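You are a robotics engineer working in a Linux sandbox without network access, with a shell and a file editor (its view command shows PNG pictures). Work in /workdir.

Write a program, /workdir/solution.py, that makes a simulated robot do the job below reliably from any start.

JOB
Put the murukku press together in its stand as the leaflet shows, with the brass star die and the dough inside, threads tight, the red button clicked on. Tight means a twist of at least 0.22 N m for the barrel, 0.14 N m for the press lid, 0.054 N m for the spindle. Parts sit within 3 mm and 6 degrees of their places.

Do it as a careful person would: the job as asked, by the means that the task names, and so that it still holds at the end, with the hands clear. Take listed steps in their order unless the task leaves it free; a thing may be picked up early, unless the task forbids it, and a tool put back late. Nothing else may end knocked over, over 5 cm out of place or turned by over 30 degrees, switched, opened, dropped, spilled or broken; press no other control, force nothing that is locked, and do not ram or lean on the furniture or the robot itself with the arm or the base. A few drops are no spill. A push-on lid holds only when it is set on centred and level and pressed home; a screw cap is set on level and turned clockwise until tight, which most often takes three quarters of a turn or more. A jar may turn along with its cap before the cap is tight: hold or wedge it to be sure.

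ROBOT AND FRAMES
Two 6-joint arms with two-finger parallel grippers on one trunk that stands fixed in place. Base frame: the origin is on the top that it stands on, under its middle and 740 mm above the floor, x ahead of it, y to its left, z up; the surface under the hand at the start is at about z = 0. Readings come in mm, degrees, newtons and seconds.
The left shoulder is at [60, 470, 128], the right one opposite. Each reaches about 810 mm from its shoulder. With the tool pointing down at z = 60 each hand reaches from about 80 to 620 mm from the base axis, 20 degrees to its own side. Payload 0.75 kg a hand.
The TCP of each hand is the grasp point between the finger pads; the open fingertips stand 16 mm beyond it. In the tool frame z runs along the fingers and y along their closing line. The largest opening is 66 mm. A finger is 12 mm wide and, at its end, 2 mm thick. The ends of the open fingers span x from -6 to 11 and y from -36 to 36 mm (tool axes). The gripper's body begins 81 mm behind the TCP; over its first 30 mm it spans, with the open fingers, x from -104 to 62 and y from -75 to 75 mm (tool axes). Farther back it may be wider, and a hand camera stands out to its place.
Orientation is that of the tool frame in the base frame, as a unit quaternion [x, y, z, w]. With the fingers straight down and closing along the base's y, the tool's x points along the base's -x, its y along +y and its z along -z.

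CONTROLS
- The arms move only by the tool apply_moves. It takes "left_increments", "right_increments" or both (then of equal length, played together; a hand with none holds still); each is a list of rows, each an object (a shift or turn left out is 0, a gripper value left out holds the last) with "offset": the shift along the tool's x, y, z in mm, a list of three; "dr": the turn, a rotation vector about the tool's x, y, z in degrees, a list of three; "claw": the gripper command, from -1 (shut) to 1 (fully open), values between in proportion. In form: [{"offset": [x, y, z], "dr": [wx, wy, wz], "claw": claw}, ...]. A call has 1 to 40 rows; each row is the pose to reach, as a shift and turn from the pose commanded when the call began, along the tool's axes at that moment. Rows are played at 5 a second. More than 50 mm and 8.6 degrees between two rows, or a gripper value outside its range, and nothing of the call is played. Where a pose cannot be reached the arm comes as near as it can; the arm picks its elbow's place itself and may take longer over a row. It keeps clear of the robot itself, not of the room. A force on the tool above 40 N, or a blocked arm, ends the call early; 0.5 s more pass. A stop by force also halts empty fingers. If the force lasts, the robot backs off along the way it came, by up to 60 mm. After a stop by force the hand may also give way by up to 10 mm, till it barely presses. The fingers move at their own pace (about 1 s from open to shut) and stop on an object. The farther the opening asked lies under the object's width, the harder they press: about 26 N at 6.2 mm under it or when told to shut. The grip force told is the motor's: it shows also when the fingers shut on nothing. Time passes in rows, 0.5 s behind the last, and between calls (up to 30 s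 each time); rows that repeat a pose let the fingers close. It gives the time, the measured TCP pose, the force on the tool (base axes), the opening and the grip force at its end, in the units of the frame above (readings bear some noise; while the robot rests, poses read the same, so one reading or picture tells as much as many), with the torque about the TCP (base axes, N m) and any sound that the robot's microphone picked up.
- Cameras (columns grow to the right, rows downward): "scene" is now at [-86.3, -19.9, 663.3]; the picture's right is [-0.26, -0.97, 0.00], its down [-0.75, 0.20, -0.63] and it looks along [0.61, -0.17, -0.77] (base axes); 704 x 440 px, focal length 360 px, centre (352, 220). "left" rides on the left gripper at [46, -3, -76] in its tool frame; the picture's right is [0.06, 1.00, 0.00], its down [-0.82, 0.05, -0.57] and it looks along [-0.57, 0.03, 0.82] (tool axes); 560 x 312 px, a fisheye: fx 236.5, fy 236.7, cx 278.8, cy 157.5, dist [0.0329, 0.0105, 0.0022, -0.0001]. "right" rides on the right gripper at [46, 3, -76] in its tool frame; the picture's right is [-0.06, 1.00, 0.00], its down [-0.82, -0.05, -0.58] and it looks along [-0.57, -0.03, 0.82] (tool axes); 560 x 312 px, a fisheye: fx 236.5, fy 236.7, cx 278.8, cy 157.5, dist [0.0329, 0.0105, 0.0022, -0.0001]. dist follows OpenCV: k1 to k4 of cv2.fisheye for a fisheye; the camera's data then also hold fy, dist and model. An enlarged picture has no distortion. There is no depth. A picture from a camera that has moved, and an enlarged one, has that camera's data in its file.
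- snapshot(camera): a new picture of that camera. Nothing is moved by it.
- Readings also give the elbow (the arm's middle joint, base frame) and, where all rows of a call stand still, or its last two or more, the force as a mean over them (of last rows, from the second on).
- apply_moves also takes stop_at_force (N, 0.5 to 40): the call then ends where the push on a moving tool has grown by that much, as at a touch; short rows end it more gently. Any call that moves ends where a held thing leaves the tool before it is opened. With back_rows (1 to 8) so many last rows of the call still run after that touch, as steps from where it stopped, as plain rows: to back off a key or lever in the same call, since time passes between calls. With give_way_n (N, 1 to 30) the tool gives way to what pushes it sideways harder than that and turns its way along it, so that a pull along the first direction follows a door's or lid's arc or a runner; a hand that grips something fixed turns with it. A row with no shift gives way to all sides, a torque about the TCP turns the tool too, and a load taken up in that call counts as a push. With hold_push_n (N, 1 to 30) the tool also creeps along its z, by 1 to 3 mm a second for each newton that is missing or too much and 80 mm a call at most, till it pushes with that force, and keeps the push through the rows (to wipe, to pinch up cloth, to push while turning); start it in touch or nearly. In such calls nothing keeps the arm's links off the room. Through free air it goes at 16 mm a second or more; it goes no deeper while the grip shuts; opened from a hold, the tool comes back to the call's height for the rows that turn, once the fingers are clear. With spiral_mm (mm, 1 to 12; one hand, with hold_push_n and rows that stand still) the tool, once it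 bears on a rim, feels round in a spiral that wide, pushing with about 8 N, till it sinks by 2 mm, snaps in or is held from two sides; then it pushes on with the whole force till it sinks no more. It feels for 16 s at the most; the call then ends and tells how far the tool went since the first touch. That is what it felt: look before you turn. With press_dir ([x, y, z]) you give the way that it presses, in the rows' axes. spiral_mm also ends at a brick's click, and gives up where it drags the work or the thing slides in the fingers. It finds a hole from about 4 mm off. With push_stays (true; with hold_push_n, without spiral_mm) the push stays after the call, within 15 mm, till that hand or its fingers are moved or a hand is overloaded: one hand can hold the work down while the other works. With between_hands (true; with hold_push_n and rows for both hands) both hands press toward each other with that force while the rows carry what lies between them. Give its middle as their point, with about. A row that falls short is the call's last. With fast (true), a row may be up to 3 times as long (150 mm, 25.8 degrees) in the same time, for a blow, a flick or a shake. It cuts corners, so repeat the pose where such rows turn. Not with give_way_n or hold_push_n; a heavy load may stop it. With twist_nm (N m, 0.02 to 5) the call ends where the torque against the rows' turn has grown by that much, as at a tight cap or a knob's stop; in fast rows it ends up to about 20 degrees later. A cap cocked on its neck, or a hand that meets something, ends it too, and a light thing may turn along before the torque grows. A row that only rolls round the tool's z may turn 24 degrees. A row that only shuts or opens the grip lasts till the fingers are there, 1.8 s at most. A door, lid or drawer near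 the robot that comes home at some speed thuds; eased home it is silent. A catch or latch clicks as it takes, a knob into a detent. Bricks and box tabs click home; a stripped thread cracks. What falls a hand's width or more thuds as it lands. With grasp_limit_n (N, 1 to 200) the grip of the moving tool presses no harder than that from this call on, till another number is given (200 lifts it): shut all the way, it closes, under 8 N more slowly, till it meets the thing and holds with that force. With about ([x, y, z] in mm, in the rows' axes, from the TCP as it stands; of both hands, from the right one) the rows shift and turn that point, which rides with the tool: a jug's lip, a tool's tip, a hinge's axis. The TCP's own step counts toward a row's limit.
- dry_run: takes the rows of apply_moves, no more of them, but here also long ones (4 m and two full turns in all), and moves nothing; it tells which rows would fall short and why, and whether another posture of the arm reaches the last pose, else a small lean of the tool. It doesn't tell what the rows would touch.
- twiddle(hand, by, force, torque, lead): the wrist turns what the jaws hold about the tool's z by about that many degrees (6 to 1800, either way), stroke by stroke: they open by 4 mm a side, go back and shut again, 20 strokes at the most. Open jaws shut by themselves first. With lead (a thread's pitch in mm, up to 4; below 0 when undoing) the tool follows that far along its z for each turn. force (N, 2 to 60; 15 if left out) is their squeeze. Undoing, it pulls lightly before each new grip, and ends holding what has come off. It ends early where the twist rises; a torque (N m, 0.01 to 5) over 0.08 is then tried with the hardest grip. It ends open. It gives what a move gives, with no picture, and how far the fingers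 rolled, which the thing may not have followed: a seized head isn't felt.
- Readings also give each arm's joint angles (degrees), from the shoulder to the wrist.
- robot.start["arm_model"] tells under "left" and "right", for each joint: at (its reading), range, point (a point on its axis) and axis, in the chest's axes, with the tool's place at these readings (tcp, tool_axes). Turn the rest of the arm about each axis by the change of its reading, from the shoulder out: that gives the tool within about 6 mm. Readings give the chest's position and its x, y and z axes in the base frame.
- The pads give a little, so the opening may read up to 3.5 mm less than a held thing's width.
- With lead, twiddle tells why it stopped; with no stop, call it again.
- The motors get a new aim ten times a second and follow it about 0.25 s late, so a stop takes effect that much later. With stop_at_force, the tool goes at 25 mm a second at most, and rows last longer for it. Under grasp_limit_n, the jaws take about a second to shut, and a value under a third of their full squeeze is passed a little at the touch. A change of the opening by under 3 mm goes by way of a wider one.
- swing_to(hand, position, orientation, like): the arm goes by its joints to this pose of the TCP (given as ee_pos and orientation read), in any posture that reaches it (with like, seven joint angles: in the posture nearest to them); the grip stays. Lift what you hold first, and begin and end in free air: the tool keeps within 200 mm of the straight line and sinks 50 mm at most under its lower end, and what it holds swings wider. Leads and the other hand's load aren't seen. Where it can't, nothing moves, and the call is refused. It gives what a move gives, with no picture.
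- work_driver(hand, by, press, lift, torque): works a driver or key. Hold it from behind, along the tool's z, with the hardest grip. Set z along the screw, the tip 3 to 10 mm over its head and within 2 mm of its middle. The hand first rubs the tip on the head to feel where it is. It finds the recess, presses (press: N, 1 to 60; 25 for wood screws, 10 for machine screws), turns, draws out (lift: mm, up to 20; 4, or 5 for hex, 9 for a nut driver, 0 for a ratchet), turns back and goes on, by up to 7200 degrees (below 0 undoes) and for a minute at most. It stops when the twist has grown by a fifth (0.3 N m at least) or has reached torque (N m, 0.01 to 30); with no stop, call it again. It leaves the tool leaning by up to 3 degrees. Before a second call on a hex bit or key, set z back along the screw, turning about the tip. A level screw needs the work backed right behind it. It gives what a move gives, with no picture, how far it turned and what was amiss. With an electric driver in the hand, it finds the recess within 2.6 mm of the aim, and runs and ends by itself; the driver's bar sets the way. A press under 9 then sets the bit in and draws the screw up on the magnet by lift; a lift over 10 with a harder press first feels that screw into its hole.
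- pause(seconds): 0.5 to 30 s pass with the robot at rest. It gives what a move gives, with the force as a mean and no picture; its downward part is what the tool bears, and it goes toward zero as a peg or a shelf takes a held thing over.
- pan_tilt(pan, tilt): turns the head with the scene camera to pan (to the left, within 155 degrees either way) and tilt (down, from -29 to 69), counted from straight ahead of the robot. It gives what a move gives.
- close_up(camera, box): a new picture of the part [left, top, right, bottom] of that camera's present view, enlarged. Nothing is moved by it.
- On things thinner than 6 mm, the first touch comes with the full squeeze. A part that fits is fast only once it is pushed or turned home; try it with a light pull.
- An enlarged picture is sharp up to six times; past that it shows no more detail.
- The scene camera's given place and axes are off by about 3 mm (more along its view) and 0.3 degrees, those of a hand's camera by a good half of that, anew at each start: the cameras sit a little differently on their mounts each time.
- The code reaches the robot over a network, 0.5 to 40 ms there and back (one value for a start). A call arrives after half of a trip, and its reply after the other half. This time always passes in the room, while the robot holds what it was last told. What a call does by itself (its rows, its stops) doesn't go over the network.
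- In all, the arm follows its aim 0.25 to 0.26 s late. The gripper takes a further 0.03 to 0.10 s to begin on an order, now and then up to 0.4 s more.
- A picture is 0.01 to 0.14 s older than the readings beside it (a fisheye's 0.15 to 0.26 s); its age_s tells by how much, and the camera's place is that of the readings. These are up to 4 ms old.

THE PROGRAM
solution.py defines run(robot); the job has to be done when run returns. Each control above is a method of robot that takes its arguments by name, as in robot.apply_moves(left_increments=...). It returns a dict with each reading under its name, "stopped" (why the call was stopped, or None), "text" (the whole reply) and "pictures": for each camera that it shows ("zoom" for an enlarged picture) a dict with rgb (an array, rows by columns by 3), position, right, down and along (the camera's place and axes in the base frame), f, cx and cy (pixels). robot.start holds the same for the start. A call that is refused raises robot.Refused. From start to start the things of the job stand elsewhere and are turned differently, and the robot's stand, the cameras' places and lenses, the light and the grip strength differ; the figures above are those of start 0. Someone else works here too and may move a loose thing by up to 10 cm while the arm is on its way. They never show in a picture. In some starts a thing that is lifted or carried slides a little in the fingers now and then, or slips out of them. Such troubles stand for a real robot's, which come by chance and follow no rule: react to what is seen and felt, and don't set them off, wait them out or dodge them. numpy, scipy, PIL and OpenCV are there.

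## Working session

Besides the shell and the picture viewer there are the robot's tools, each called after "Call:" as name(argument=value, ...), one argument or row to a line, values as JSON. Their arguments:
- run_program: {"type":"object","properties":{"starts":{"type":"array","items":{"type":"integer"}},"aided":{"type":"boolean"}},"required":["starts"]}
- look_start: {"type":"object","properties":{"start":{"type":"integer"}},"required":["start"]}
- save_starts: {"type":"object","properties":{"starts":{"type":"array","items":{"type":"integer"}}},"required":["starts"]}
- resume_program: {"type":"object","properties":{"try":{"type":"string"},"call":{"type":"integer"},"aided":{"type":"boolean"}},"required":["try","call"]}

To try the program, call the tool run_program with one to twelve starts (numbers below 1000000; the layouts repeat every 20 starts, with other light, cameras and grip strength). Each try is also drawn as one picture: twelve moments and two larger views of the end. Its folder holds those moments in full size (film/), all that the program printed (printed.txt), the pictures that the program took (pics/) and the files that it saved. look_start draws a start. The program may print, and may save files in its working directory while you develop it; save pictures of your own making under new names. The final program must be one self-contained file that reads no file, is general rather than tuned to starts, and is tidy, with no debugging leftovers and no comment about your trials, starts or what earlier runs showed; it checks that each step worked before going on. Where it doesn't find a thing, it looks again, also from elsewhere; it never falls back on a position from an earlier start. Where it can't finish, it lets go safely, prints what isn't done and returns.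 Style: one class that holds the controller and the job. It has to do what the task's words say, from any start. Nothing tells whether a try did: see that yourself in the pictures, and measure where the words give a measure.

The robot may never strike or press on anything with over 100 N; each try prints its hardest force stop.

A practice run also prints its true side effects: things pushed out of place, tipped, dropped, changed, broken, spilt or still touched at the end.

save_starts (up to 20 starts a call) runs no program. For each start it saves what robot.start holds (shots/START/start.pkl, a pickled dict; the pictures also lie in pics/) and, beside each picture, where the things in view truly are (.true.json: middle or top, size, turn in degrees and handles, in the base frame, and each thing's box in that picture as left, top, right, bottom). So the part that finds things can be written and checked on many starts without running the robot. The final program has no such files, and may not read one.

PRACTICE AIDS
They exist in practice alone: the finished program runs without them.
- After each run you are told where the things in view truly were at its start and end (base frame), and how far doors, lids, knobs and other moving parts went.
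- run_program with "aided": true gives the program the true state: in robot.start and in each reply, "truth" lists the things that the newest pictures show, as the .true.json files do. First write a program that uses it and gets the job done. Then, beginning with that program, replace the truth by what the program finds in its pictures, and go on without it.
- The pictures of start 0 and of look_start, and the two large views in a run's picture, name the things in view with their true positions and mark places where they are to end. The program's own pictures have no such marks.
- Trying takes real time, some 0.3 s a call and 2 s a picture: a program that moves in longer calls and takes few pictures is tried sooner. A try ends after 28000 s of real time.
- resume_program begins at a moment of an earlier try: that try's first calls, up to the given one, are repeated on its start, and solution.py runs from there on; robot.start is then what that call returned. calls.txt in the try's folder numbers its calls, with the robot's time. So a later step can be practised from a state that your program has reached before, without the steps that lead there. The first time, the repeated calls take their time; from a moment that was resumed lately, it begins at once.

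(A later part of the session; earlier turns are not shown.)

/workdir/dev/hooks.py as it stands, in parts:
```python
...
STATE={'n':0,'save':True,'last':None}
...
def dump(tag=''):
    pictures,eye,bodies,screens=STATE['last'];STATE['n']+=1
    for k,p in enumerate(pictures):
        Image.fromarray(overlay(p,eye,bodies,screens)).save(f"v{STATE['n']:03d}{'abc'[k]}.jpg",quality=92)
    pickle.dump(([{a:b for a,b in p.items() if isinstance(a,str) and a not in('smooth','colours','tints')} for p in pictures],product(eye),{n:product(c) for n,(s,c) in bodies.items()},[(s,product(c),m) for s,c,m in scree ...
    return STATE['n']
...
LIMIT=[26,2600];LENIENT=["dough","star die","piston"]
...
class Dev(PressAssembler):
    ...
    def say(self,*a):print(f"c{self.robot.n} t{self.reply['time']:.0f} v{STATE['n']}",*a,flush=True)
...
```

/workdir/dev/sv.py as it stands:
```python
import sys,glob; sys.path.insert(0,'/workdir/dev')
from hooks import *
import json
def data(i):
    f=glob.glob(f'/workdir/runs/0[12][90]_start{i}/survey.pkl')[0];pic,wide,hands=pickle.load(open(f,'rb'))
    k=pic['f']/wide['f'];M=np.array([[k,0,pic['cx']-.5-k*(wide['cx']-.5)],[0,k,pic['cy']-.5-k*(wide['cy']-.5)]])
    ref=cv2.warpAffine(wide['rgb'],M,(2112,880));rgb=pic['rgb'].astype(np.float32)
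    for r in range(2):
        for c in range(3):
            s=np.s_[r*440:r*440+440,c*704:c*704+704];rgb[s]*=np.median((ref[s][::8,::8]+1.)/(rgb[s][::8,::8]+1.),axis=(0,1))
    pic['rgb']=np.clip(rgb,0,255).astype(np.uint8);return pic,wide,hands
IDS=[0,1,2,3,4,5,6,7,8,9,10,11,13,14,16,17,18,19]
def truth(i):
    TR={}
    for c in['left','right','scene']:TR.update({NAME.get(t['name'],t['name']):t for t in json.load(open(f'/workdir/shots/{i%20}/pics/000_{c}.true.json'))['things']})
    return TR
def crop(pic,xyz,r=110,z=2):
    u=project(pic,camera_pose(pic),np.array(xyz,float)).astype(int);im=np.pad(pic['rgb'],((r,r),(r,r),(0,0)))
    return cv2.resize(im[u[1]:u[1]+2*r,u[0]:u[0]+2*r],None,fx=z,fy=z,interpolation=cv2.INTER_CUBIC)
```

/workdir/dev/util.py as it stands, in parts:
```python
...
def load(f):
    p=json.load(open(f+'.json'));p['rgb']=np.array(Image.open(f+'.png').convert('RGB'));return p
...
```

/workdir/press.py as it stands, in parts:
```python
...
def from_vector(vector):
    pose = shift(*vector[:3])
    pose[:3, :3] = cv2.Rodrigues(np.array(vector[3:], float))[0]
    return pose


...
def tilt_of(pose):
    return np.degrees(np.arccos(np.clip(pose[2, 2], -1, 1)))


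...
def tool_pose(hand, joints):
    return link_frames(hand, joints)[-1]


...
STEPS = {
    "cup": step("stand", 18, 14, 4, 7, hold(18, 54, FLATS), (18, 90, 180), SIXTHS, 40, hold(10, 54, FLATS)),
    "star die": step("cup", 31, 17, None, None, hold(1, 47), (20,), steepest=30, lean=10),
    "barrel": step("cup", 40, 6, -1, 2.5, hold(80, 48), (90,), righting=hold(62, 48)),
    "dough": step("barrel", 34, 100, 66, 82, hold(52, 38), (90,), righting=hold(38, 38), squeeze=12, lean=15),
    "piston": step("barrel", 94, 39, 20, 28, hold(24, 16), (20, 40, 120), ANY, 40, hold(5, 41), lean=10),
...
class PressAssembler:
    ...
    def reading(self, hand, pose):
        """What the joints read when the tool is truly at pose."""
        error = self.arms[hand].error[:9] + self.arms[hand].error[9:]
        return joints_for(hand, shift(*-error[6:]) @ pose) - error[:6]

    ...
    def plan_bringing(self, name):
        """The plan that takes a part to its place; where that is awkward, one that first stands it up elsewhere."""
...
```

Call:
run_program(
  starts=[159,160,161,162,163,164,165,166,167,168,171,173],
)

```text
start 159: the program ran to its end; ended at 827 s after 611 calls; force stops 0; side effects: none; picture: runs/038_start159/film.png
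truly, at the start (base frame, mm): die cup middle [261.0, 56.0, 24.0], turned 13.0 degrees; star die middle [425.0, 330.0, 26.0], turned -90.0 degrees; dough roll middle [349.0, -136.0, 42.0], turned -152.0 degrees; piston middle [525.0, -12.0, 28.0], turned 26.0 degrees; press crank middle [371.0, -313.0, 36.0], turned -51.0 degrees; barrel middle [198.0, 227.0, 60.0], turned -171.0 degrees; press lid middle [494.0, -119.0, 26.0], turned -151.0 degrees; spindle middle [415.0, -170.0, 59.0], turned -90.0 degrees; end button middle [290.0, -6.0, 20.0], turned 137.0 degrees; iron stand middle [395.0, 80.0, 26.0], turned -90.0 degrees; press board middle [460.0, 80.0, 19.0], turned -90.0 degrees; ribbon die middle [425.0, 250.0, 26.0], turned -90.0 degrees; leaflet middle [628.0, 280.0, 145.0], turned -90.0 degrees; sev die middle [425.0, 410.0, 26.0], turned -90.0 degrees
truly, at the end (base frame, mm): die cup middle [395.0, 80.0, 42.0], turned 27.0 degrees; press crank middle [410.0, 51.0, 238.0], turned -63.0 degrees; barrel middle [395.0, 80.0, 93.0], turned -176.0 degrees; press lid middle [395.0, 80.0, 145.0], turned -101.0 degrees; spindle middle [395.0, 80.0, 190.0], turned -63.0 degrees; end button middle [395.0, 80.0, 235.0], turned 154.0 degrees; sev die middle [425.0, 410.0, 26.0], turned -90.0 degrees; ribbon die middle [425.0, 250.0, 26.0], turned -90.0 degrees; leaflet middle [628.0, 280.0, 145.0], turned -90.0 degrees
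The barrel is tight: the wrist reads 0.52 N m, its own friction included.
the piston is not where it was
The lid is tight: the wrist reads 0.56 N m, its own friction included.
The spindle is tight: the wrist reads 0.37 N m, its own friction included.
The press is put together.

start 160: the program ran to its end; ended at 963 s after 709 calls; force stops 0; side effects: none; picture: runs/038_start160/film.png
truly, at the start (base frame, mm): die cup middle [280.0, 38.0, 24.0], turned -2.0 degrees; star die middle [425.0, 280.0, 26.0], turned -90.0 degrees; dough roll middle [395.0, -282.0, 42.0], turned 179.0 degrees; piston middle [196.0, -62.0, 28.0], turned 110.0 degrees; press crank middle [175.0, -263.0, 18.0], turned 122.0 degrees; barrel middle [352.0, 218.0, 60.0], turned 50.0 degrees; press lid middle [331.0, -203.0, 26.0], turned 109.0 degrees; spindle middle [415.0, -220.0, 59.0], turned -90.0 degrees; end button middle [295.0, -67.0, 20.0], turned 25.0 degrees; iron stand middle [395.0, 30.0, 26.0], turned -90.0 degrees; press board middle [460.0, 30.0, 19.0], turned -90.0 degrees; ribbon die middle [425.0, 200.0, 26.0], turned -90.0 degrees; leaflet middle [628.0, 230.0, 145.0], turned -90.0 degrees; sev die middle [425.0, 360.0, 26.0], turned -90.0 degrees
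truly, at the end (base frame, mm): die cup middle [395.0, 30.0, 42.0], turned 27.0 degrees; press crank middle [407.0, -1.0, 238.0], turned -68.0 degrees; barrel middle [395.0, 30.0, 93.0], turned 25.0 degrees; press lid middle [395.0, 30.0, 145.0], turned 125.0 degrees; spindle middle [395.0, 30.0, 190.0], turned -68.0 degrees; end button middle [395.0, 30.0, 235.0], turned 39.0 degrees; sev die middle [425.0, 360.0, 26.0], turned -90.0 degrees; ribbon die middle [425.0, 200.0, 26.0], turned -90.0 degrees; leaflet middle [628.0, 230.0, 145.0], turned -90.0 degrees
The barrel is tight: the wrist reads 0.56 N m, its own friction included.
The lid is tight: the wrist reads 0.37 N m, its own friction included.
The spindle is tight: the wrist reads 0.26 N m, its own friction included.
The press is put together.

start 161: the program ran to its end; ended at 877 s after 665 calls; force stops 0; side effects: none; picture: runs/038_start161/film.png
truly, at the start (base frame, mm): die cup middle [184.0, 182.0, 21.0], turned 152.0 degrees; star die middle [425.0, 330.0, 26.0], turned -90.0 degrees; dough roll middle [212.0, 73.0, 42.0], turned 2.0 degrees; piston middle [373.0, -61.0, 28.0], turned 46.0 degrees; press crank middle [534.0, -247.0, 36.0], turned -108.0 degrees; barrel middle [336.0, 333.0, 60.0], turned -81.0 degrees; press lid middle [451.0, -33.0, 26.0], turned 89.0 degrees; spindle middle [415.0, -170.0, 59.0], turned -90.0 degrees; end button middle [505.0, -313.0, 20.0], turned 81.0 degrees; iron stand middle [395.0, 80.0, 26.0], turned -90.0 degrees; press board middle [460.0, 80.0, 19.0], turned -90.0 degrees; ribbon die middle [425.0, 250.0, 26.0], turned -90.0 degrees; leaflet middle [628.0, 280.0, 145.0], turned -90.0 degrees; sev die middle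 [425.0, 410.0, 26.0], turned -90.0 degrees
truly, at the end (base frame, mm): die cup middle [395.0, 80.0, 42.0], turned -152.0 degrees; press crank middle [412.0, 51.0, 238.0], turned -59.0 degrees; barrel middle [395.0, 80.0, 93.0], turned -126.0 degrees; press lid middle [395.0, 80.0, 145.0], turned 87.0 degrees; spindle middle [395.0, 80.0, 190.0], turned -58.0 degrees; end button middle [395.0, 80.0, 235.0], turned 43.0 degrees; sev die middle [425.0, 410.0, 26.0], turned -90.0 degrees; ribbon die middle [425.0, 250.0, 26.0], turned -90.0 degrees; leaflet middle [628.0, 280.0, 145.0], turned -90.0 degrees
The barrel is tight: the wrist reads 0.47 N m, its own friction included.
The lid is tight: the wrist reads 0.41 N m, its own friction included.
The spindle is tight: the wrist reads 0.28 N m, its own friction included.
The press is put together.

start 162: the program ran to its end; ended at 825 s after 589 calls; force stops 0; side effects: none; picture: runs/038_start162/film.png
truly, at the start (base frame, mm): die cup middle [200.0, 101.0, 24.0], turned 13.0 degrees; star die middle [425.0, 330.0, 26.0], turned -90.0 degrees; dough roll middle [376.0, -311.0, 42.0], turned -88.0 degrees; piston middle [182.0, -8.0, 23.0], turned -144.0 degrees; press crank middle [438.0, -327.0, 36.0], turned 91.0 degrees; barrel middle [260.0, 329.0, 60.0], turned -172.0 degrees; press lid middle [196.0, -156.0, 26.0], turned 47.0 degrees; spindle middle [415.0, -170.0, 59.0], turned -90.0 degrees; end button middle [314.0, -243.0, 20.0], turned -106.0 degrees; iron stand middle [395.0, 80.0, 26.0], turned -90.0 degrees; press board middle [460.0, 80.0, 19.0], turned -90.0 degrees; ribbon die middle [425.0, 250.0, 26.0], turned -90.0 degrees; leaflet middle [628.0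, 280.0, 145.0], turned -90.0 degrees
truly, at the end (base frame, mm): die cup middle [395.0, 80.0, 42.0], turned 27.0 degrees; press crank middle [411.0, 51.0, 238.0], turned -61.0 degrees; barrel middle [395.0, 80.0, 93.0], turned 154.0 degrees; press lid middle [395.0, 80.0, 145.0], turned 77.0 degrees; spindle middle [395.0, 80.0, 190.0], turned -61.0 degrees; end button middle [395.0, 80.0, 235.0], turned -171.0 degrees; sev die middle [425.0, 410.0, 26.0], turned -90.0 degrees; ribbon die middle [425.0, 250.0, 26.0], turned -90.0 degrees; leaflet middle [628.0, 280.0, 145.0], turned -90.0 degrees
The barrel is tight: the wrist reads 0.47 N m, its own friction included.
The lid is tight: the wrist reads 0.40 N m, its own friction included.
The spindle is tight: the wrist reads 0.31 N m, its own friction included.
The press is put together.

start 163: the program ran to its end; ended at 813 s after 588 calls; force stops 0; side effects: none; picture: runs/038_start163/film.png
truly, at the start (base frame, mm): die cup middle [327.0, -86.0, 26.0], turned -96.0 degrees; star die middle [425.0, 330.0, 26.0], turned -90.0 degrees; dough roll middle [525.0, -110.0, 42.0], turned 55.0 degrees; piston middle [219.0, -46.0, 28.0], turned -164.0 degrees; press crank middle [220.0, -213.0, 36.0], turned -80.0 degrees; barrel middle [348.0, 338.0, 60.0], turned -107.0 degrees; press lid middle [355.0, -318.0, 26.0], turned -20.0 degrees; spindle middle [415.0, -170.0, 59.0], turned -90.0 degrees; end button middle [424.0, -330.0, 20.0], turned -40.0 degrees; sev die middle [425.0, 410.0, 26.0], turned -90.0 degrees; ribbon die middle [425.0, 250.0, 26.0], turned -90.0 degrees; leaflet middle [628.0, 280.0, 145.0], turned -90.0 degrees
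truly, at the end (base frame, mm): die cup middle [395.0, 80.0, 42.0], turned -93.0 degrees; press crank middle [411.0, 51.0, 238.0], turned -60.0 degrees; barrel middle [395.0, 80.0, 93.0], turned -148.0 degrees; press lid middle [395.0, 80.0, 145.0], turned -3.0 degrees; spindle middle [395.0, 80.0, 190.0], turned -58.0 degrees; end button middle [395.0, 80.0, 235.0], turned 82.0 degrees; sev die middle [425.0, 410.0, 26.0], turned -90.0 degrees; ribbon die middle [425.0, 250.0, 26.0], turned -90.0 degrees; leaflet middle [628.0, 280.0, 145.0], turned -90.0 degrees
The barrel is tight: the wrist reads 0.41 N m, its own friction included.
the piston has slipped
The lid is tight: the wrist reads 0.35 N m, its own friction included.
The spindle is tight: the wrist reads 0.28 N m, its own friction included.
The press is put together.

start 164: the program ran to its end; ended at 893 s after 653 calls; force stops 0; side effects: none; picture: runs/038_start164/film.png
truly, at the start (base frame, mm): die cup middle [268.0, 230.0, 24.0], turned 168.0 degrees; star die middle [425.0, 330.0, 26.0], turned -90.0 degrees; dough roll middle [286.0, 142.0, 42.0], turned -142.0 degrees; piston middle [267.0, -92.0, 30.0], turned 33.0 degrees; press crank middle [364.0, -78.0, 36.0], turned -96.0 degrees; barrel middle [265.0, 388.0, 60.0], turned -144.0 degrees; press lid middle [385.0, -357.0, 26.0], turned 101.0 degrees; spindle middle [415.0, -170.0, 59.0], turned -90.0 degrees; end button middle [464.0, -194.0, 20.0], turned 175.0 degrees; iron stand middle [395.0, 80.0, 26.0], turned -90.0 degrees; press board middle [460.0, 80.0, 19.0], turned -90.0 degrees; ribbon die middle [425.0, 250.0, 26.0], turned -90.0 degrees; leaflet middle [628.0, 280.0, 145.0], turned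 -90.0 degrees; sev die middle [425.0, 410.0, 26.0], turned -90.0 degrees
truly, at the end (base frame, mm): die cup middle [395.0, 80.0, 42.0], turned 148.0 degrees; press crank middle [410.0, 50.0, 238.0], turned -62.0 degrees; barrel middle [395.0, 80.0, 93.0], turned 175.0 degrees; press lid middle [395.0, 80.0, 145.0], turned 112.0 degrees; spindle middle [395.0, 80.0, 190.0], turned -61.0 degrees; end button middle [395.0, 80.0, 235.0], turned 119.0 degrees; sev die middle [425.0, 410.0, 26.0], turned -90.0 degrees; ribbon die middle [425.0, 250.0, 26.0], turned -90.0 degrees; leaflet middle [628.0, 280.0, 145.0], turned -90.0 degrees
The barrel is tight: the wrist reads 0.42 N m, its own friction included.
The lid is tight: the wrist reads 0.41 N m, its own friction included.
The spindle is tight: the wrist reads 0.29 N m, its own friction included.
the crank has slipped
the crank has slipped
The press is put together.

start 165: the program ran to its end; ended at 822 s after 598 calls; force stops 0; side effects: none; picture: runs/038_start165/film.png
truly, at the start (base frame, mm): die cup middle [204.0, 14.0, 24.0], turned -179.0 degrees; star die middle [425.0, 330.0, 26.0], turned -90.0 degrees; dough roll middle [222.0, -140.0, 42.0], turned 58.0 degrees; piston middle [472.0, -348.0, 28.0], turned 84.0 degrees; press crank middle [513.0, -133.0, 36.0], turned 71.0 degrees; barrel middle [321.0, 400.0, 60.0], turned 14.0 degrees; press lid middle [525.0, 11.0, 26.0], turned -50.0 degrees; spindle middle [415.0, -170.0, 59.0], turned -90.0 degrees; end button middle [294.0, 14.0, 20.0], turned 63.0 degrees; iron stand middle [395.0, 80.0, 26.0], turned -90.0 degrees; ribbon die middle [425.0, 250.0, 26.0], turned -90.0 degrees; press board middle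 [460.0, 80.0, 19.0], turned -90.0 degrees; leaflet middle [628.0, 280.0, 145.0], turned -90.0 degrees; sev die middle [425.0, 410.0, 26.0], turned -90.0 degrees
truly, at the end (base frame, mm): die cup middle [395.0, 80.0, 42.0], turned -153.0 degrees; press crank middle [416.0, 54.0, 238.0], turned -50.0 degrees; barrel middle [395.0, 80.0, 93.0], turned -27.0 degrees; press lid middle [395.0, 80.0, 145.0], turned -116.0 degrees; spindle middle [395.0, 80.0, 190.0], turned -51.0 degrees; end button middle [395.0, 80.0, 235.0], turned 83.0 degrees; sev die middle [425.0, 410.0, 26.0], turned -90.0 degrees; ribbon die middle [425.0, 250.0, 26.0], turned -90.0 degrees; leaflet middle [628.0, 280.0, 145.0], turned -90.0 degrees
The barrel is tight: the wrist reads 0.42 N m, its own friction included.
The lid is tight: the wrist reads 0.43 N m, its own friction included.
The spindle is tight: the wrist reads 0.28 N m, its own friction included.
The press is put together.

start 166: the program ran to its end; ended at 877 s after 673 calls; force stops 0; side effects: none; picture: runs/038_start166/film.png
truly, at the start (base frame, mm): die cup middle [344.0, 296.0, 24.0], turned -146.0 degrees; star die middle [425.0, 280.0, 26.0], turned -90.0 degrees; dough roll middle [478.0, -129.0, 42.0], turned -131.0 degrees; piston middle [199.0, 23.0, 28.0], turned -176.0 degrees; press crank middle [292.0, -191.0, 36.0], turned -19.0 degrees; barrel middle [227.0, 124.0, 60.0], turned -178.0 degrees; press lid middle [226.0, -49.0, 26.0], turned 159.0 degrees; spindle middle [415.0, -220.0, 59.0], turned -90.0 degrees; end button middle [209.0, -143.0, 20.0], turned -14.0 degrees; iron stand middle [395.0, 30.0, 26.0], turned -90.0 degrees; ribbon die middle [425.0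, 200.0, 26.0], turned -90.0 degrees; press board middle [460.0, 30.0, 19.0], turned -90.0 degrees; sev die middle [425.0, 360.0, 26.0], turned -90.0 degrees; leaflet middle [628.0, 230.0, 145.0], turned -90.0 degrees
truly, at the end (base frame, mm): die cup middle [395.0, 30.0, 42.0], turned -153.0 degrees; press crank middle [424.0, 15.0, 238.0], turned -27.0 degrees; barrel middle [395.0, 30.0, 93.0], turned 175.0 degrees; press lid middle [395.0, 30.0, 145.0], turned 178.0 degrees; spindle middle [395.0, 30.0, 190.0], turned -87.0 degrees; end button middle [395.0, 30.0, 235.0], turned 2.0 degrees; sev die middle [425.0, 360.0, 26.0], turned -90.0 degrees; ribbon die middle [425.0, 200.0, 26.0], turned -90.0 degrees; leaflet middle [628.0, 230.0, 145.0], turned -90.0 degrees
The barrel is tight: the wrist reads 0.47 N m, its own friction included.
The lid is tight: the wrist reads 0.34 N m, its own friction included.
The spindle is tight: the wrist reads 0.27 N m, its own friction included.
The press is put together.

start 167: the program ran to its end; ended at 782 s after 578 calls; force stops 0; side effects: none; picture: runs/038_start167/film.png
truly, at the start (base frame, mm): die cup middle [219.0, 33.0, 24.0], turned 70.0 degrees; star die middle [425.0, 330.0, 26.0], turned -90.0 degrees; dough roll middle [197.0, 195.0, 42.0], turned 176.0 degrees; piston middle [247.0, -248.0, 28.0], turned -35.0 degrees; press crank middle [403.0, -219.0, 36.0], turned 177.0 degrees; barrel middle [339.0, 303.0, 60.0], turned -103.0 degrees; press lid middle [204.0, -116.0, 26.0], turned -129.0 degrees; spindle middle [415.0, -170.0, 59.0], turned -90.0 degrees; end button middle [301.0, -29.0, 22.0], turned 35.0 degrees; iron stand middle [395.0, 80.0, 26.0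], turned -90.0 degrees; press board middle [460.0, 80.0, 19.0], turned -90.0 degrees; ribbon die middle [425.0, 250.0, 26.0], turned -90.0 degrees; sev die middle [425.0, 410.0, 26.0], turned -90.0 degrees; leaflet middle [628.0, 280.0, 145.0], turned -90.0 degrees
truly, at the end (base frame, mm): die cup middle [395.0, 80.0, 42.0], turned 88.0 degrees; press crank middle [414.0, 53.0, 238.0], turned -55.0 degrees; barrel middle [395.0, 80.0, 93.0], turned -135.0 degrees; press lid middle [395.0, 80.0, 145.0], turned -100.0 degrees; spindle middle [395.0, 80.0, 190.0], turned -55.0 degrees; end button middle [395.0, 80.0, 235.0], turned 55.0 degrees; sev die middle [425.0, 410.0, 26.0], turned -90.0 degrees; ribbon die middle [425.0, 250.0, 26.0], turned -90.0 degrees; leaflet middle [628.0, 280.0, 145.0], turned -90.0 degrees
The barrel is tight: the wrist reads 0.44 N m, its own friction included.
The lid is tight: the wrist reads 0.38 N m, its own friction included.
The spindle is tight: the wrist reads 0.26 N m, its own friction included.
The press is put together.

start 168: the program ran to its end; ended at 871 s after 628 calls; force stops 0; side effects: none; picture: runs/038_start168/film.png
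truly, at the start (base frame, mm): die cup middle [205.0, 208.0, 24.0], turned 135.0 degrees; star die middle [425.0, 280.0, 26.0], turned -90.0 degrees; dough roll middle [219.0, -198.0, 42.0], turned 53.0 degrees; piston middle [272.0, -322.0, 28.0], turned -147.0 degrees; press crank middle [539.0, -94.0, 36.0], turned 104.0 degrees; barrel middle [331.0, 273.0, 60.0], turned -81.0 degrees; press lid middle [440.0, -388.0, 26.0], turned -39.0 degrees; spindle middle [415.0, -220.0, 59.0], turned -90.0 degrees; end button middle [365.0, -133.0, 20.0], turned -58.0 degrees; iron stand middle [395.0, 30.0, 26.0], turned -90.0 degrees; press board middle [460.0, 30.0, 19.0], turned -90.0 degrees; ribbon die middle [425.0, 200.0, 26.0], turned -90.0 degrees; leaflet middle [628.0, 230.0, 145.0], turned -90.0 degrees; sev die middle [425.0, 360.0, 26.0], turned -90.0 degrees
truly, at the end (base frame, mm): die cup middle [395.0, 30.0, 42.0], turned 147.0 degrees; press crank middle [410.0, 60.0, 238.0], turned 64.0 degrees; barrel middle [395.0, 30.0, 93.0], turned -103.0 degrees; press lid middle [395.0, 30.0, 145.0], turned -4.0 degrees; spindle middle [395.0, 30.0, 190.0], turned -55.0 degrees; end button middle [395.0, 30.0, 235.0], turned -39.0 degrees; sev die middle [425.0, 360.0, 26.0], turned -90.0 degrees; ribbon die middle [425.0, 200.0, 26.0], turned -90.0 degrees; leaflet middle [628.0, 230.0, 145.0], turned -90.0 degrees
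The barrel is tight: the wrist reads 0.46 N m, its own friction included.
The lid is tight: the wrist reads 0.34 N m, its own friction included.
The spindle is tight: the wrist reads 0.36 N m, its own friction included.
The press is put together.

start 171: the program ran to its end; ended at 177 s after 162 calls; force stops 0; side effects: none; picture: runs/038_start171/film.png
truly, at the start (base frame, mm): die cup middle [200.0, 291.0, 24.0], turned -22.0 degrees; star die middle [425.0, 330.0, 26.0], turned -90.0 degrees; dough roll middle [249.0, 92.0, 42.0], turned 148.0 degrees; piston middle [479.0, -331.0, 28.0], turned 155.0 degrees; press crank middle [283.0, -273.0, 36.0], turned 85.0 degrees; barrel middle [138.0, 240.0, 24.0], turned 88.0 degrees; press lid middle [298.0, -89.0, 28.0], turned 36.0 degrees; spindle middle [415.0, -170.0, 59.0], turned -90.0 degrees; end button middle [380.0, -21.0, 20.0], turned -152.0 degrees; iron stand middle [395.0, 80.0, 26.0], turned -90.0 degrees; ribbon die middle [425.0, 250.0, 26.0], turned -90.0 degrees; press board middle [460.0, 80.0, 19.0], turned -90.0 degrees; sev die middle [425.0, 410.0, 26.0], turned -90.0 degrees; leaflet middle [628.0, 280.0, 145.0], turned -90.0 degrees
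truly, at the end (base frame, mm): die cup middle [395.0, 81.0, 42.0], turned 30.0 degrees; star die middle [394.0, 81.0, 45.0], turned -130.0 degrees; dough roll middle [249.0, 92.0, 42.0], turned 148.0 degrees; piston middle [479.0, -331.0, 28.0], turned 155.0 degrees; press crank middle [283.0, -273.0, 36.0], turned 85.0 degrees; barrel middle [138.0, 240.0, 24.0], turned 88.0 degrees; press lid middle [298.0, -89.0, 28.0], turned 36.0 degrees; spindle middle [415.0, -170.0, 59.0], turned -90.0 degrees; end button middle [380.0, -21.0, 20.0], turned -152.0 degrees; sev die middle [425.0, 410.0, 26.0], turned -90.0 degrees; ribbon die middle [425.0, 250.0, 26.0], turned -90.0 degrees; leaflet middle [628.0, 280.0, 145.0], turned -90.0 degrees
the left arm does not get where it should
the left arm does not get where it should
the left arm does not get where it should
the left arm does not get where it should
the left arm does not get where it should
the left arm does not get where it should
the left arm does not get where it should
the left arm does not get where it should
the left arm does not get where it should
the left arm does not get where it should
the left arm does not get where it should
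the left arm does not get where it should
the left arm does not get where it should
the left arm does not get where it should
the left arm does not get where it should
the left arm does not get where it should
the left arm does not get where it should
the left arm does not get where it should
the left arm does not get where it should
Not done: barrel, dough, piston, lid, spindle, crank, button

start 173: the program ran to its end; ended at 886 s after 585 calls; force stops 0; side effects: none; picture: runs/038_start173/film.png
truly, at the start (base frame, mm): die cup middle [165.0, -134.0, 24.0], turned 77.0 degrees; star die middle [375.0, 280.0, 26.0], turned -90.0 degrees; dough roll middle [448.0, -276.0, 42.0], turned 8.0 degrees; piston middle [134.0, -236.0, 24.0], turned 7.0 degrees; press crank middle [262.0, -358.0, 36.0], turned -149.0 degrees; barrel middle [259.0, 228.0, 60.0], turned -117.0 degrees; press lid middle [151.0, 63.0, 26.0], turned 106.0 degrees; spindle middle [365.0, -220.0, 59.0], turned -90.0 degrees; end button middle [352.0, -308.0, 20.0], turned 99.0 degrees; sev die middle [375.0, 360.0, 26.0], turned -90.0 degrees; leaflet middle [578.0, 230.0, 145.0], turned -90.0 degrees; ribbon die middle [375.0, 200.0, 26.0], turned -90.0 degrees
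truly, at the end (base frame, mm): die cup middle [345.0, 30.0, 42.0], turned 87.0 degrees; press crank middle [370.0, 8.0, 238.0], turned -41.0 degrees; barrel middle [345.0, 30.0, 93.0], turned -135.0 degrees; press lid middle [345.0, 30.0, 145.0], turned -155.0 degrees; spindle middle [345.0, 30.0, 190.0], turned -41.0 degrees; end button middle [345.0, 30.0, 235.0], turned -156.0 degrees; sev die middle [375.0, 360.0, 26.0], turned -90.0 degrees; ribbon die middle [375.0, 200.0, 26.0], turned -90.0 degrees; leaflet middle [578.0, 230.0, 145.0], turned -90.0 degrees
The barrel is tight: the wrist reads 0.57 N m, its own friction included.
The lid is tight: the wrist reads 0.36 N m, its own friction included.
The spindle is tight: the wrist reads 0.29 N m, its own friction included.
The press is put together.
```

```bash
cd /workdir; sed -n 95,170p runs/038_start171/calls.txt | tr '\n' ';'; ls runs/038_start171 runs/038_start171/film; ls runs/038_start171/pics | tail -12; cat runs/038_start171/pics/$(ls runs/038_start171/pics | grep json | tail -1)
```

```text
95 112.6 s apply_moves;96 113.4 s apply_moves;97 114.8 s apply_moves;98 115.5 s apply_moves;99 116.3 s apply_moves;100 117.6 s apply_moves;101 118.4 s apply_moves;102 119.1 s apply_moves;103 120.5 s apply_moves;104 121.2 s apply_moves;105 122.0 s apply_moves;106 123.3 s apply_moves;107 124.0 s apply_moves;108 124.8 s apply_moves;109 126.1 s apply_moves;110 126.8 s apply_moves;111 127.6 s apply_moves;112 129.1 s apply_moves;113 129.8 s apply_moves;114 130.5 s apply_moves;115 131.8 s apply_moves;116 132.6 s apply_moves;117 133.3 s apply_moves;118 134.6 s apply_moves;119 135.3 s apply_moves;120 136.1 s apply_moves;121 137.3 s apply_moves;122 138.1 s apply_moves;123 138.8 s apply_moves;124 140.1 s apply_moves;125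 140.8 s apply_moves;126 141.6 s apply_moves;127 142.6 s apply_moves;128 143.3 s apply_moves;129 144.0 s apply_moves;130 144.8 s apply_moves;131 145.5 s apply_moves;132 146.3 s apply_moves;133 147.0 s apply_moves;134 147.8 s apply_moves;135 148.5 s apply_moves;136 149.3 s apply_moves;137 150.0 s apply_moves;138 150.8 s apply_moves;139 151.5 s apply_moves;140 152.2 s apply_moves;141 153.0 s apply_moves;142 153.8 s apply_moves;143 154.5 s apply_moves;144 155.2 s apply_moves;145 156.0 s apply_moves;146 156.7 s apply_moves;147 157.5 s apply_moves;148 158.2 s apply_moves;149 159.0 s apply_moves;150 159.7 s apply_moves;151 160.5 s apply_moves;152 161.8 s apply_moves;153 162.5 s apply_moves;154 163.2 s apply_moves;155 164.0 s apply_moves;156 164.7 s apply_moves;157 165.5 s apply_moves;158 166.3 s apply_moves;159 167.8 s apply_moves;160 168.6 s apply_moves;161 169.3 s apply_moves;162 176.9 s apply_moves;runs/038_start171:
calls.txt
film
film.png
pics
printed.txt
solution.py

runs/038_start171/film:
00_0s.png
01_14s.png
02_26s.png
03_41s.png
04_51s.png
05_73s.png
06_84s.png
07_108s.png
08_121s.png
09_136s.png
10_160s.png
11_177s.png
084_left.json
084_left.png
085_zoom.json
085_zoom.png
094_zoom.json
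094_zoom.png
097_zoom.json
097_zoom.png
103_left.json
103_left.png
104_zoom.json
104_zoom.png
{"position": [356.2, 135.0, 185.1], "right": [0.8292, 0.559, 0.0107], "down": [0.3807, -0.5786, 0.7214], "along": [0.4094, -0.594, -0.6925], "f": 1394.5, "cx": 291.7, "cy": 824.0, "age_s": 0.202}
```

View /workdir/runs/038_start171/film.png

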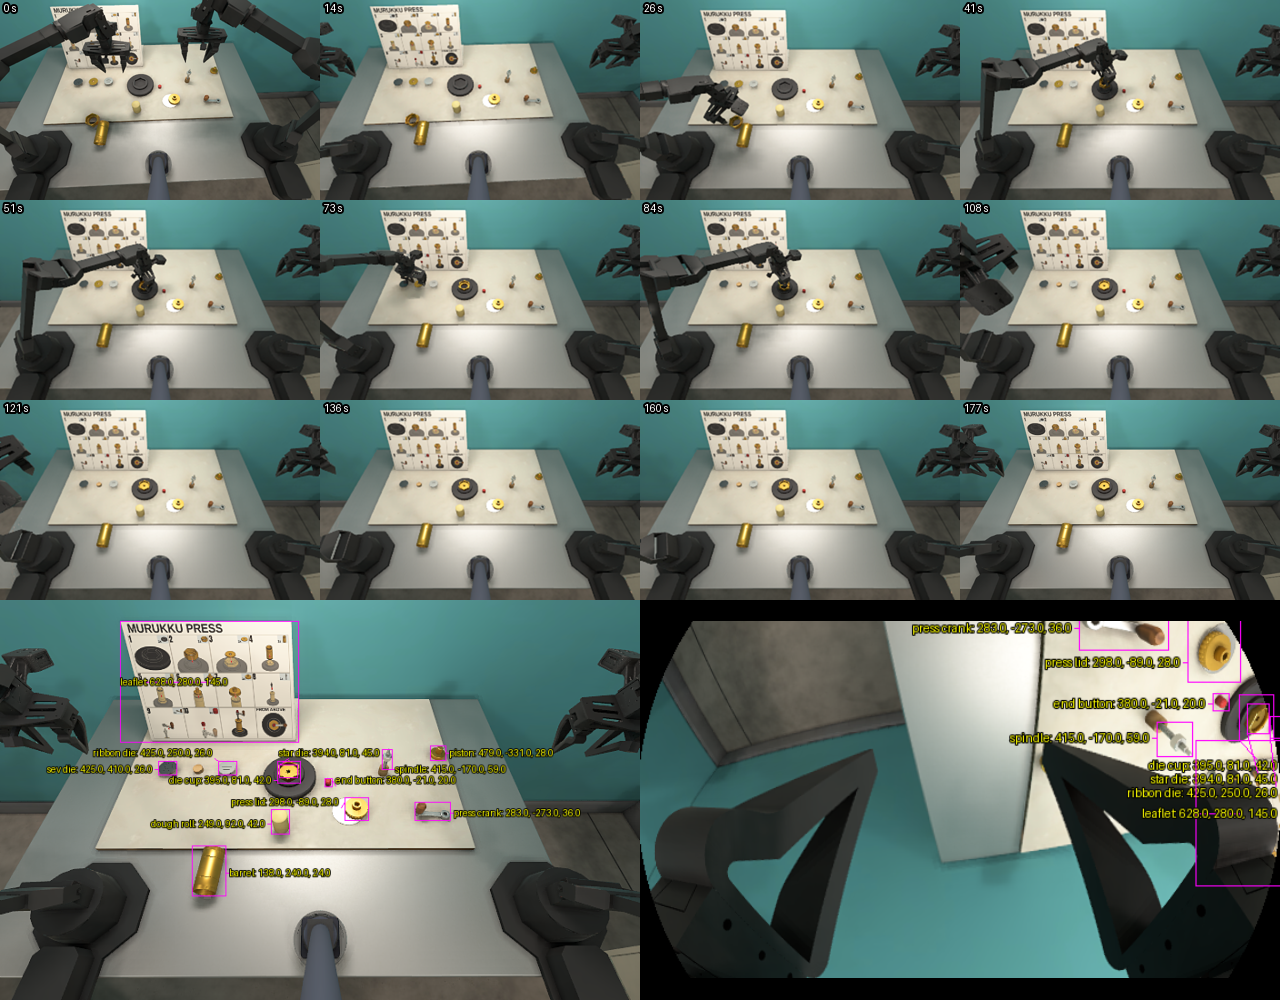

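```bash
cd /workdir && sed -n 78,97p runs/038_start171/calls.txt | tr '\n' ';'; cat > solution.py <<'E'
import sys; sys.path.insert(0,'/workdir/dev')
from hooks import *
LIMIT[0]=3
class T(Dev):
    def travel(self,hand,goal,opening=None):
        self.say('TRAVEL',hand,self.arms[hand].joints,'->',self.reading(hand,goal),goal[:3,3])
        STATE['k']=STATE.get('k',0)+1
        pickle.dump((hand,goal,opening,self.arms,self.things),open(f"travel{STATE['k']}.pkl",'wb'))
        super().travel(hand,goal,opening)
    def take(self,name,plan):
        super().take(name,plan)
        if name=='barrel':raise GiveUp
def run(robot):T(robot).run()
E
cp solution.py dev/sol_171.py
```

```text
78 90.5 s pause;79 91.5 s pause;80 91.6 s close_up;81 92.8 s apply_moves;82 93.8 s pause;83 93.8 s close_up;84 95.6 s apply_moves;85 97.0 s apply_moves;86 98.0 s pause;87 99.0 s pause;88 99.1 s snapshot;89 99.3 s close_up;90 108.2 s apply_moves;91 109.0 s apply_moves;92 109.7 s apply_moves;93 110.5 s apply_moves;94 111.8 s apply_moves;95 112.6 s apply_moves;96 113.4 s apply_moves;97 114.8 s apply_moves;
```

Call:
run_program(
  starts=[171],
  aided=true,
)

```text
start 171: the program ran to its end; ended at 150 s after 116 calls; force stops 0; side effects: none; picture: runs/039_start171/film.png
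truly, at the start (base frame, mm): die cup middle [200.0, 291.0, 24.0], turned -22.0 degrees; star die middle [425.0, 330.0, 26.0], turned -90.0 degrees; dough roll middle [249.0, 92.0, 42.0], turned 148.0 degrees; piston middle [479.0, -331.0, 28.0], turned 155.0 degrees; press crank middle [283.0, -273.0, 36.0], turned 85.0 degrees; barrel middle [138.0, 240.0, 24.0], turned 88.0 degrees; press lid middle [298.0, -89.0, 28.0], turned 36.0 degrees; spindle middle [415.0, -170.0, 59.0], turned -90.0 degrees; end button middle [380.0, -21.0, 20.0], turned -152.0 degrees; iron stand middle [395.0, 80.0, 26.0], turned -90.0 degrees; ribbon die middle [425.0, 250.0, 26.0], turned -90.0 degrees; press board middle [460.0, 80.0, 19.0], turned -90.0 degrees; sev die middle [425.0, 410.0, 26.0], turned -90.0 degrees; leaflet middle [628.0, 280.0, 145.0], turned -90.0 degrees
truly, at the end (base frame, mm): die cup middle [395.0, 81.0, 42.0], turned 30.0 degrees; star die middle [394.0, 81.0, 45.0], turned -130.0 degrees; dough roll middle [249.0, 92.0, 42.0], turned 148.0 degrees; piston middle [479.0, -331.0, 28.0], turned 155.0 degrees; press crank middle [283.0, -273.0, 36.0], turned 85.0 degrees; barrel middle [474.0, -43.0, 60.0], turned -117.0 degrees; press lid middle [298.0, -89.0, 28.0], turned 36.0 degrees; spindle middle [415.0, -170.0, 59.0], turned -90.0 degrees; end button middle [380.0, -21.0, 20.0], turned -152.0 degrees; sev die middle [425.0, 410.0, 26.0], turned -90.0 degrees; ribbon die middle [425.0, 250.0, 26.0], turned -90.0 degrees; leaflet middle [628.0, 280.0, 145.0], turned -90.0 degrees
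```

```bash
cd /workdir && cp press.py solution.py; cut -c1-260 runs/039_start171/log.txt; cat dev/t_plan.py | head -60
```

```text
start 171
c0 t0 v0 TRAVEL left [50.7 10.2 77.4  0.  93.6 50.3] -> [ -2.8 -29.1 115.7   0.5  83.4  -2.8] [300. 480. 240.]
c2 t6 v0 TRAVEL right [ 50.9  12.6  66.    0.  102.6  50.5] -> [ -2.8 -29.1 115.7   0.5  83.4  -2.8] [ 300. -480.  240.]
c12 t15 v1 survey cpu 2 stand [395.3 80.1 12.0] tilt -0.0,-0.0 yaw 30 T[395.0, 80.0] z[12.0, 40.0] y-90 t0 | cup [199. 291.  12.] | star die [423. 330.  24.] | barrel [89.4 244.8 26.5] tilt 57.0,-6.1 yaw 84 | dough [251.  92.  10.] | piston [ 483. -333.   12.]
c16 t19 v3 PLAN cup direct 4.03 left [ 49.  36.  66.  -0.  78. -10.] pitch 0
c16 t19 v3 TRAVEL left [ -3.7 -29.8 116.6   1.9  83.1  -3.8] -> [ 52.9 -17.8 136.1  -0.7  60.7 -58. ] [198.  288.1  93. ]
c30 t36 v6 took F[-1.3, -0.7, -5.8] Mz0.08 w53.6 [199.1 291.7 47.2] tilt -0.6,0.6 yaw 38  cup:T[200.0, 291.0] z[45.0, 70.0] y-22 t1
c30 t36 v6 TRAVEL left [ 53.7 -17.4 138.7  -1.3  57.2 -57. ] -> [50.1 34.8 64.2 -0.9 80.1 -8.2] [396.7  77.9  95.5]
c41 t50 v9 fed F[-3.9, 2.8, 0.5] Mz0.09 w53.1 [395.5 79.8 30.4] tilt -0.0,0.1 yaw 90  cup:T[395.0, 81.0] z[32.0, 56.0] y30 t1
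c41 t50 v9 GAP cup 5.5
c48 t56 v10 CHECK cup (array([-0.2, -0.2, -2. ]), np.float64(0.4)) T[395.0, 81.0] z[30.0, 54.0] y30 t0
c48 t56 v10 PLAN star die direct 2.90 left [ 49.  29.  79.   2.  62. -12.] pitch 10
c48 t56 v10 TRAVEL left [49.8 33.5 63.3 -0.9 82.1 -9.3] -> [ 22.    3.8 113.7  -1.6  52.1   3.3] [415.7 332.7  87.6]
c64 t75 v14 took F[-0.6, 0.1, -4.9] Mz0.0 w45.1 [425.0 331.1 57.7] tilt -0.6,-0.0 yaw 0  star die:T[425.0, 330.0] z[60.0, 63.0] y-90 t0
c64 t75 v14 TRAVEL left [ 21.3   6.8 113.2  -0.6  49.    3. ] -> [ 48.9  27.3  77.    1.9  65.5 -10.1] [395.8  79.5  96.6]
c76 t87 v17 GAP star die 1.9
c82 t92 v18 CHECK star die (array([ 0.4, -0.8, -3.1]), np.float64(0.0)) T[394.0, 81.0] z[43.0, 46.0] y-130 t0
c82 t92 v18 PLAN barrel direct 6.05 left [ 41.   8. 109.  55.  27. -72.] pitch 50
c82 t92 v18 TRAVEL left [48.9 24.6 76.9  1.3 68.1 -9.9] -> [116.5  11.5 119.3 -29.6  88.8 -68.9] [ 45.  218.2  81.3]
c97 t115 v21 took F[-0.1, 0.4, -6.5] Mz-0.03 w47.6 [184.7 237.3 57.3] tilt -57.3,1.6 yaw 89  barrel:T[138.0, 239.0] z[29.0, 88.0] y88 t90
c97 t115 v21 recover [('barrel', 47.6), (None, 66.1)]
c98 t116 v21 TRAVEL left [107.5   5.4 124.3 -31.5  87.8 -72.1] -> [ 45.6  35.3  72.1  38.3  30.5 -49.7] [473.3 -33.9 122.2]
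c109 t136 v23 GAP barrel 75.5
c115 t141 v24 TRAVEL left [ 44.   28.   83.5  47.2  27.1 -60.2] -> [ -1.9 -29.1 115.9  -0.8  82.2  -0.8] [300. 480. 240.]
Not done: barrel, dough, piston, lid, spindle, crank, button
c116 t150 v24 END cpu 14
from sv import *
class Off(PressAssembler):
    def __init__(s,things):
        s.things=things;s.dead_ends=[];s.built=['stand'];s.arms={h:SimpleNamespace(error=np.zeros(18),held=None) for h in SIDE}
if __name__=='__main__':
  for i in [int(a) for a in sys.argv[1:]] or IDS:
    t0=time.process_time();s=Off(pickle.load(open(f'/workdir/tmp/things{i}.pkl','rb')));out=f'{i}'
    for n in STEPS:
        if n not in s.things:out+=f' |{n} NONE';s.things[n]=s.rest(n);s.built.append(n);continue
        for k in range(3):
            try:plan,direct=s.plan_bringing(n)
            except RuntimeError as e:out+=f' |{n[:3]} FAIL';break
            out+=f' |{n[:3]} {plan.hand[0]}{plan.cost:.1f} p{180-tilt_of(plan.grip):.0f}'+('' if direct else ' RELAY')
            if direct:break
            s.things[n]=plan.place
        s.things[n]=s.rest(n)@shift(0,0,-THREADS[n].travel if n in THREADS else 0);s.built.append(n)
    print(out,f'{time.process_time()-t0:.0f}s',flush=True)
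```

```bash
cd /workdir && cmp press.py solution.py && echo same; ls runs/039_start171/*.pkl | grep travel; python - <<'E'
import pickle
s=pickle.load(open(sorted(__import__('glob').glob('shots/*/start.pkl'))[0],'rb'))
for j in s['arm_model']['left']['joints'] if 'joints' in s['arm_model']['left'] else s['arm_model']['left'].items(): print(j)
E
cat > dev/t_travel.py <<'E'
import sys,pickle,copy,time; sys.path.insert(0,'/workdir')
from press import *
np.set_printoptions(precision=1,suppress=True,linewidth=200)
class Stop(Exception):pass
class Off(PressAssembler):
    def __init__(s,arms,things):
        s.things=things;s.arms=arms;s.dead_ends=[];s.built=['stand','cup','star die'];s.taken_from={};s.fast=set();s.turned=dict.fromkeys(STEPS,0.)
    def play(s,hand,steps,opening=None,touch=False):
        s.steps=np.array(steps);s.hand=hand;raise Stop
if __name__=='__main__':
  hand,goal,opening,arms,things=pickle.load(open('runs/039_start171/travel7.pkl','rb'))
  print('err',arms['left'].error[:9]+arms['left'].error[9:])
  R=np.random.default_rng(1)
  for k in range(int(sys.argv[1])):
    s=Off(copy.deepcopy(arms),copy.deepcopy(things))
    if k:
        s.things['barrel']=s.things['barrel']@from_vector(R.normal(size=6)*[1,1,1,.02,.02,.1]);s.arms['left'].error[:6]+=R.normal(size=6)*.3
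    plan,direct=s.plan_bringing('barrel')
    try:s.take('barrel',plan)
    except Stop:pass
    J=s.steps;P=np.array([tool_pose(s.hand,j)[:3,3] for j in J])
    print(k,plan.hand,direct,round(plan.cost,2),round(180-tilt_of(plan.grip)),'n',len(J),'min',J.min(0),'max',J.max(0),'zmax',P[:,2].max().round(),'end',J[-1])
E
python dev/t_travel.py 24
```

```text
same
runs/039_start171/travel1.pkl
runs/039_start171/travel2.pkl
runs/039_start171/travel3.pkl
runs/039_start171/travel4.pkl
runs/039_start171/travel5.pkl
runs/039_start171/travel6.pkl
runs/039_start171/travel7.pkl
runs/039_start171/travel8.pkl
runs/039_start171/travel9.pkl
('at', [62.51, 34.39, 0.0, 33.15, 0.08, 113.81, 62.05])
('range', [[-175.0, 175.0], [-104.0, 70.0], [0.0, 0.0], [2.0, 178.0], [-175.0, 175.0], [-105.0, 126.0], [-175.0, 175.0]])
('point', [[60.0, 470.0, -48.0], [60.0, 470.0, 0.0], [60.0, 470.0, 0.0], [160.9, 276.1, 214.0], [246.2, 112.2, 290.4], [288.9, 30.2, 328.6], [287.6, 32.3, 223.9]])
('axis', [[0.0, 0.0, -1.0], [0.8871, 0.4616, 0.0], [0.0, 0.0, 0.0], [0.8871, 0.4616, 0.0], [-0.4266, 0.8198, -0.3821], [0.8873, 0.4612, -0.0013], [0.0119, -0.0202, 0.9997]])
('slides', [False, False, False, False, False, False, False])
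('tcp', [286.6, 34.2, 128.9])
('tool_axes', [[-0.9999, 0.0076, 0.0113], [0.0078, 0.9998, 0.0201], [-0.0112, 0.0202, -0.9997]])
err [-0.8  0.2 -0.4  1.3  1.1 -2.   0.2 -1.2  0.5]
0 left True 6.05 50 n 46 min [ 48.9  -2.5  38.9 -35.5  73.7 -89. ] max [116.5  28.7 119.3   1.3 121.3  -8.4] zmax 281.0 end [116.5  11.5 119.3 -29.6  88.8 -68.9]
1 left True 6.14 50 n 48 min [ 48.9 -10.8  38.  -36.7  73.8 -79.6] max [120.9  28.8 127.9   1.3 115.2  -8.3] zmax 284.0 end [120.9   3.4 127.9 -32.9  81.6 -57.7]
2 left True 5.93 40 n 53 min [ 48.9 -17.1  39.6 -43.4  75.1 -62.9] max [130.4  28.5 136.4   1.3 110.7  -8.5] zmax 282.0 end [130.4   0.3 136.4 -40.5  78.1 -35.6]
3 left True 6.05 50 n 44 min [ 48.9  -2.5  39.1 -36.6  75.1 -88.5] max [116.3  28.8 119.7   1.2 120.7  -8.1] zmax 281.0 end [116.3  11.3 119.7 -30.8  88.3 -68.1]
4 left True 6.04 50 n 68 min [  48.9  -58.8   39.8  -45.5   75.  -106. ] max [115.5  28.5 138.9   1.2 138.2  -8.4] zmax 342.0 end [115.   15.1 115.6 -28.7  92.  -71.5]
5 left True 6.12 50 n 46 min [ 48.9  -7.   39.5 -36.   75.1 -83.5] max [118.7  28.5 124.3   1.2 118.   -8.4] zmax 281.0 end [118.7   7.2 124.3 -31.3  84.8 -62.5]
6 left True 6.12 50 n 47 min [ 48.9  -7.1  38.5 -36.3  73.7 -83.1] max [118.6  29.  124.6   1.3 117.3  -8.4] zmax 280.0 end [118.6   7.  124.6 -31.6  84.3 -62.1]
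7 left True 5.84 40 n 51 min [ 48.9 -17.7  49.5 -42.7  73.9 -55.8] max [131.   25.6 137.4   1.3 107.1  -8.7] zmax 256.0 end [131.   -0.8 137.4 -41.3  78.  -31.4]
8 left True 6.05 50 n 46 min [ 48.9  -4.8  38.3 -35.5  73.7 -86.7] max [117.   28.8 121.7   1.3 119.5  -8.4] zmax 282.0 end [117.    9.2 121.7 -30.1  86.6 -66.3]
9 left True 6.04 50 n 47 min [ 48.9  -5.4  36.6 -35.3  73.9 -85.6] max [116.6  29.2 121.4   1.3 119.5  -8.3] zmax 288.0 end [116.6   7.9 121.4 -30.2  86.5 -65.3]
10 left True 6.05 50 n 47 min [ 48.9  -5.7  37.7 -35.5  73.8 -86. ] max [117.2  29.2 122.7   1.3 119.5  -8.3] zmax 284.0 end [117.2   7.8 122.7 -30.4  86.4 -65.7]
11 left True 5.86 40 n 53 min [ 48.9 -18.2  38.5 -43.2  73.7 -67.8] max [130.7  28.8 137.5   1.3 112.   -8.5] zmax 285.0 end [130.7  -1.  137.5 -40.   79.1 -40.5]
12 left True 6.1 50 n 45 min [ 48.9  -4.4  40.1 -36.3  74.9 -85. ] max [117.7  28.6 122.1   1.2 119.2  -8.2] zmax 279.0 end [117.7   9.7 122.1 -31.1  86.5 -64.4]
13 left True 6.12 50 n 46 min [ 48.9  -4.8  38.  -35.   73.7 -87.9] max [116.7  29.2 122.    1.3 119.9  -8.5] zmax 282.0 end [116.7   8.6 122.  -29.7  86.9 -67.6]
14 left True 6.11 50 n 46 min [ 48.9  -2.5  38.8 -36.2  73.7 -90.7] max [116.6  28.6 119.1   1.3 120.8  -8.3] zmax 282.0 end [116.6  11.9 119.1 -30.2  88.4 -70.4]
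15 left True 6.06 50 n 46 min [ 48.9  -3.3  37.9 -35.1  73.8 -88.9] max [117.   29.  119.9   1.3 120.7  -8.6] zmax 283.0 end [117.   10.5 119.9 -29.4  88.1 -68.8]
16 left True 4.64 40 n 50 min [ 48.9 -16.3  47.5 -40.4  74.1 -66.5] max [127.7  26.3 135.3   1.3 108.7  -8.7] zmax 260.0 end [127.7  -1.2 135.3 -38.4  79.4 -44. ]
17 left True 6.09 50 n 74 min [  48.9  -61.9   24.4  -53.5   74.5 -111.1] max [119.   34.  138.2   1.4 141.1  -7.5] zmax 389.0 end [118.2  11.4 120.5 -31.4  88.7 -66.7]
18 left True 4.66 40 n 50 min [ 48.9 -16.2  48.4 -41.3  74.  -59.9] max [128.3  26.  135.5   1.3 107.5  -8.8] zmax 257.0 end [128.3  -0.5 135.5 -39.6  78.6 -36.6]
19 left True 6.05 50 n 47 min [ 48.9  -4.8  38.  -35.2  73.7 -86.4] max [117.1  29.1 121.8   1.3 119.9  -8.5] zmax 283.0 end [117.1   8.7 121.8 -30.   86.9 -66. ]
20 left True 5.96 40 n 53 min [ 48.9 -16.6  39.8 -43.8  75.  -61.8] max [130.   28.6 136.2   1.2 111.5  -8.3] zmax 280.0 end [130.    0.8 136.2 -40.7  79.1 -34.6]
21 left True 6.13 50 n 49 min [ 48.9  -7.7  39.  -36.9  73.7 -83.9] max [120.4  28.6 125.2   1.3 117.7  -8.4] zmax 281.0 end [120.4   6.9 125.2 -32.1  84.7 -62.4]
22 left True 6.03 50 n 46 min [ 48.9  -3.8  39.5 -35.6  75.  -87.4] max [116.3  28.6 119.    1.2 121.9  -8.3] zmax 280.0 end [116.3  12.1 119.  -29.7  89.8 -67.5]
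23 left True 6.1 50 n 47 min [ 48.9  -6.3  37.5 -36.7  73.7 -86.2] max [118.1  29.5 123.7   1.2 119.3  -7.8] zmax 284.0 end [118.1   7.3 123.7 -31.6  86.2 -65.5]
```

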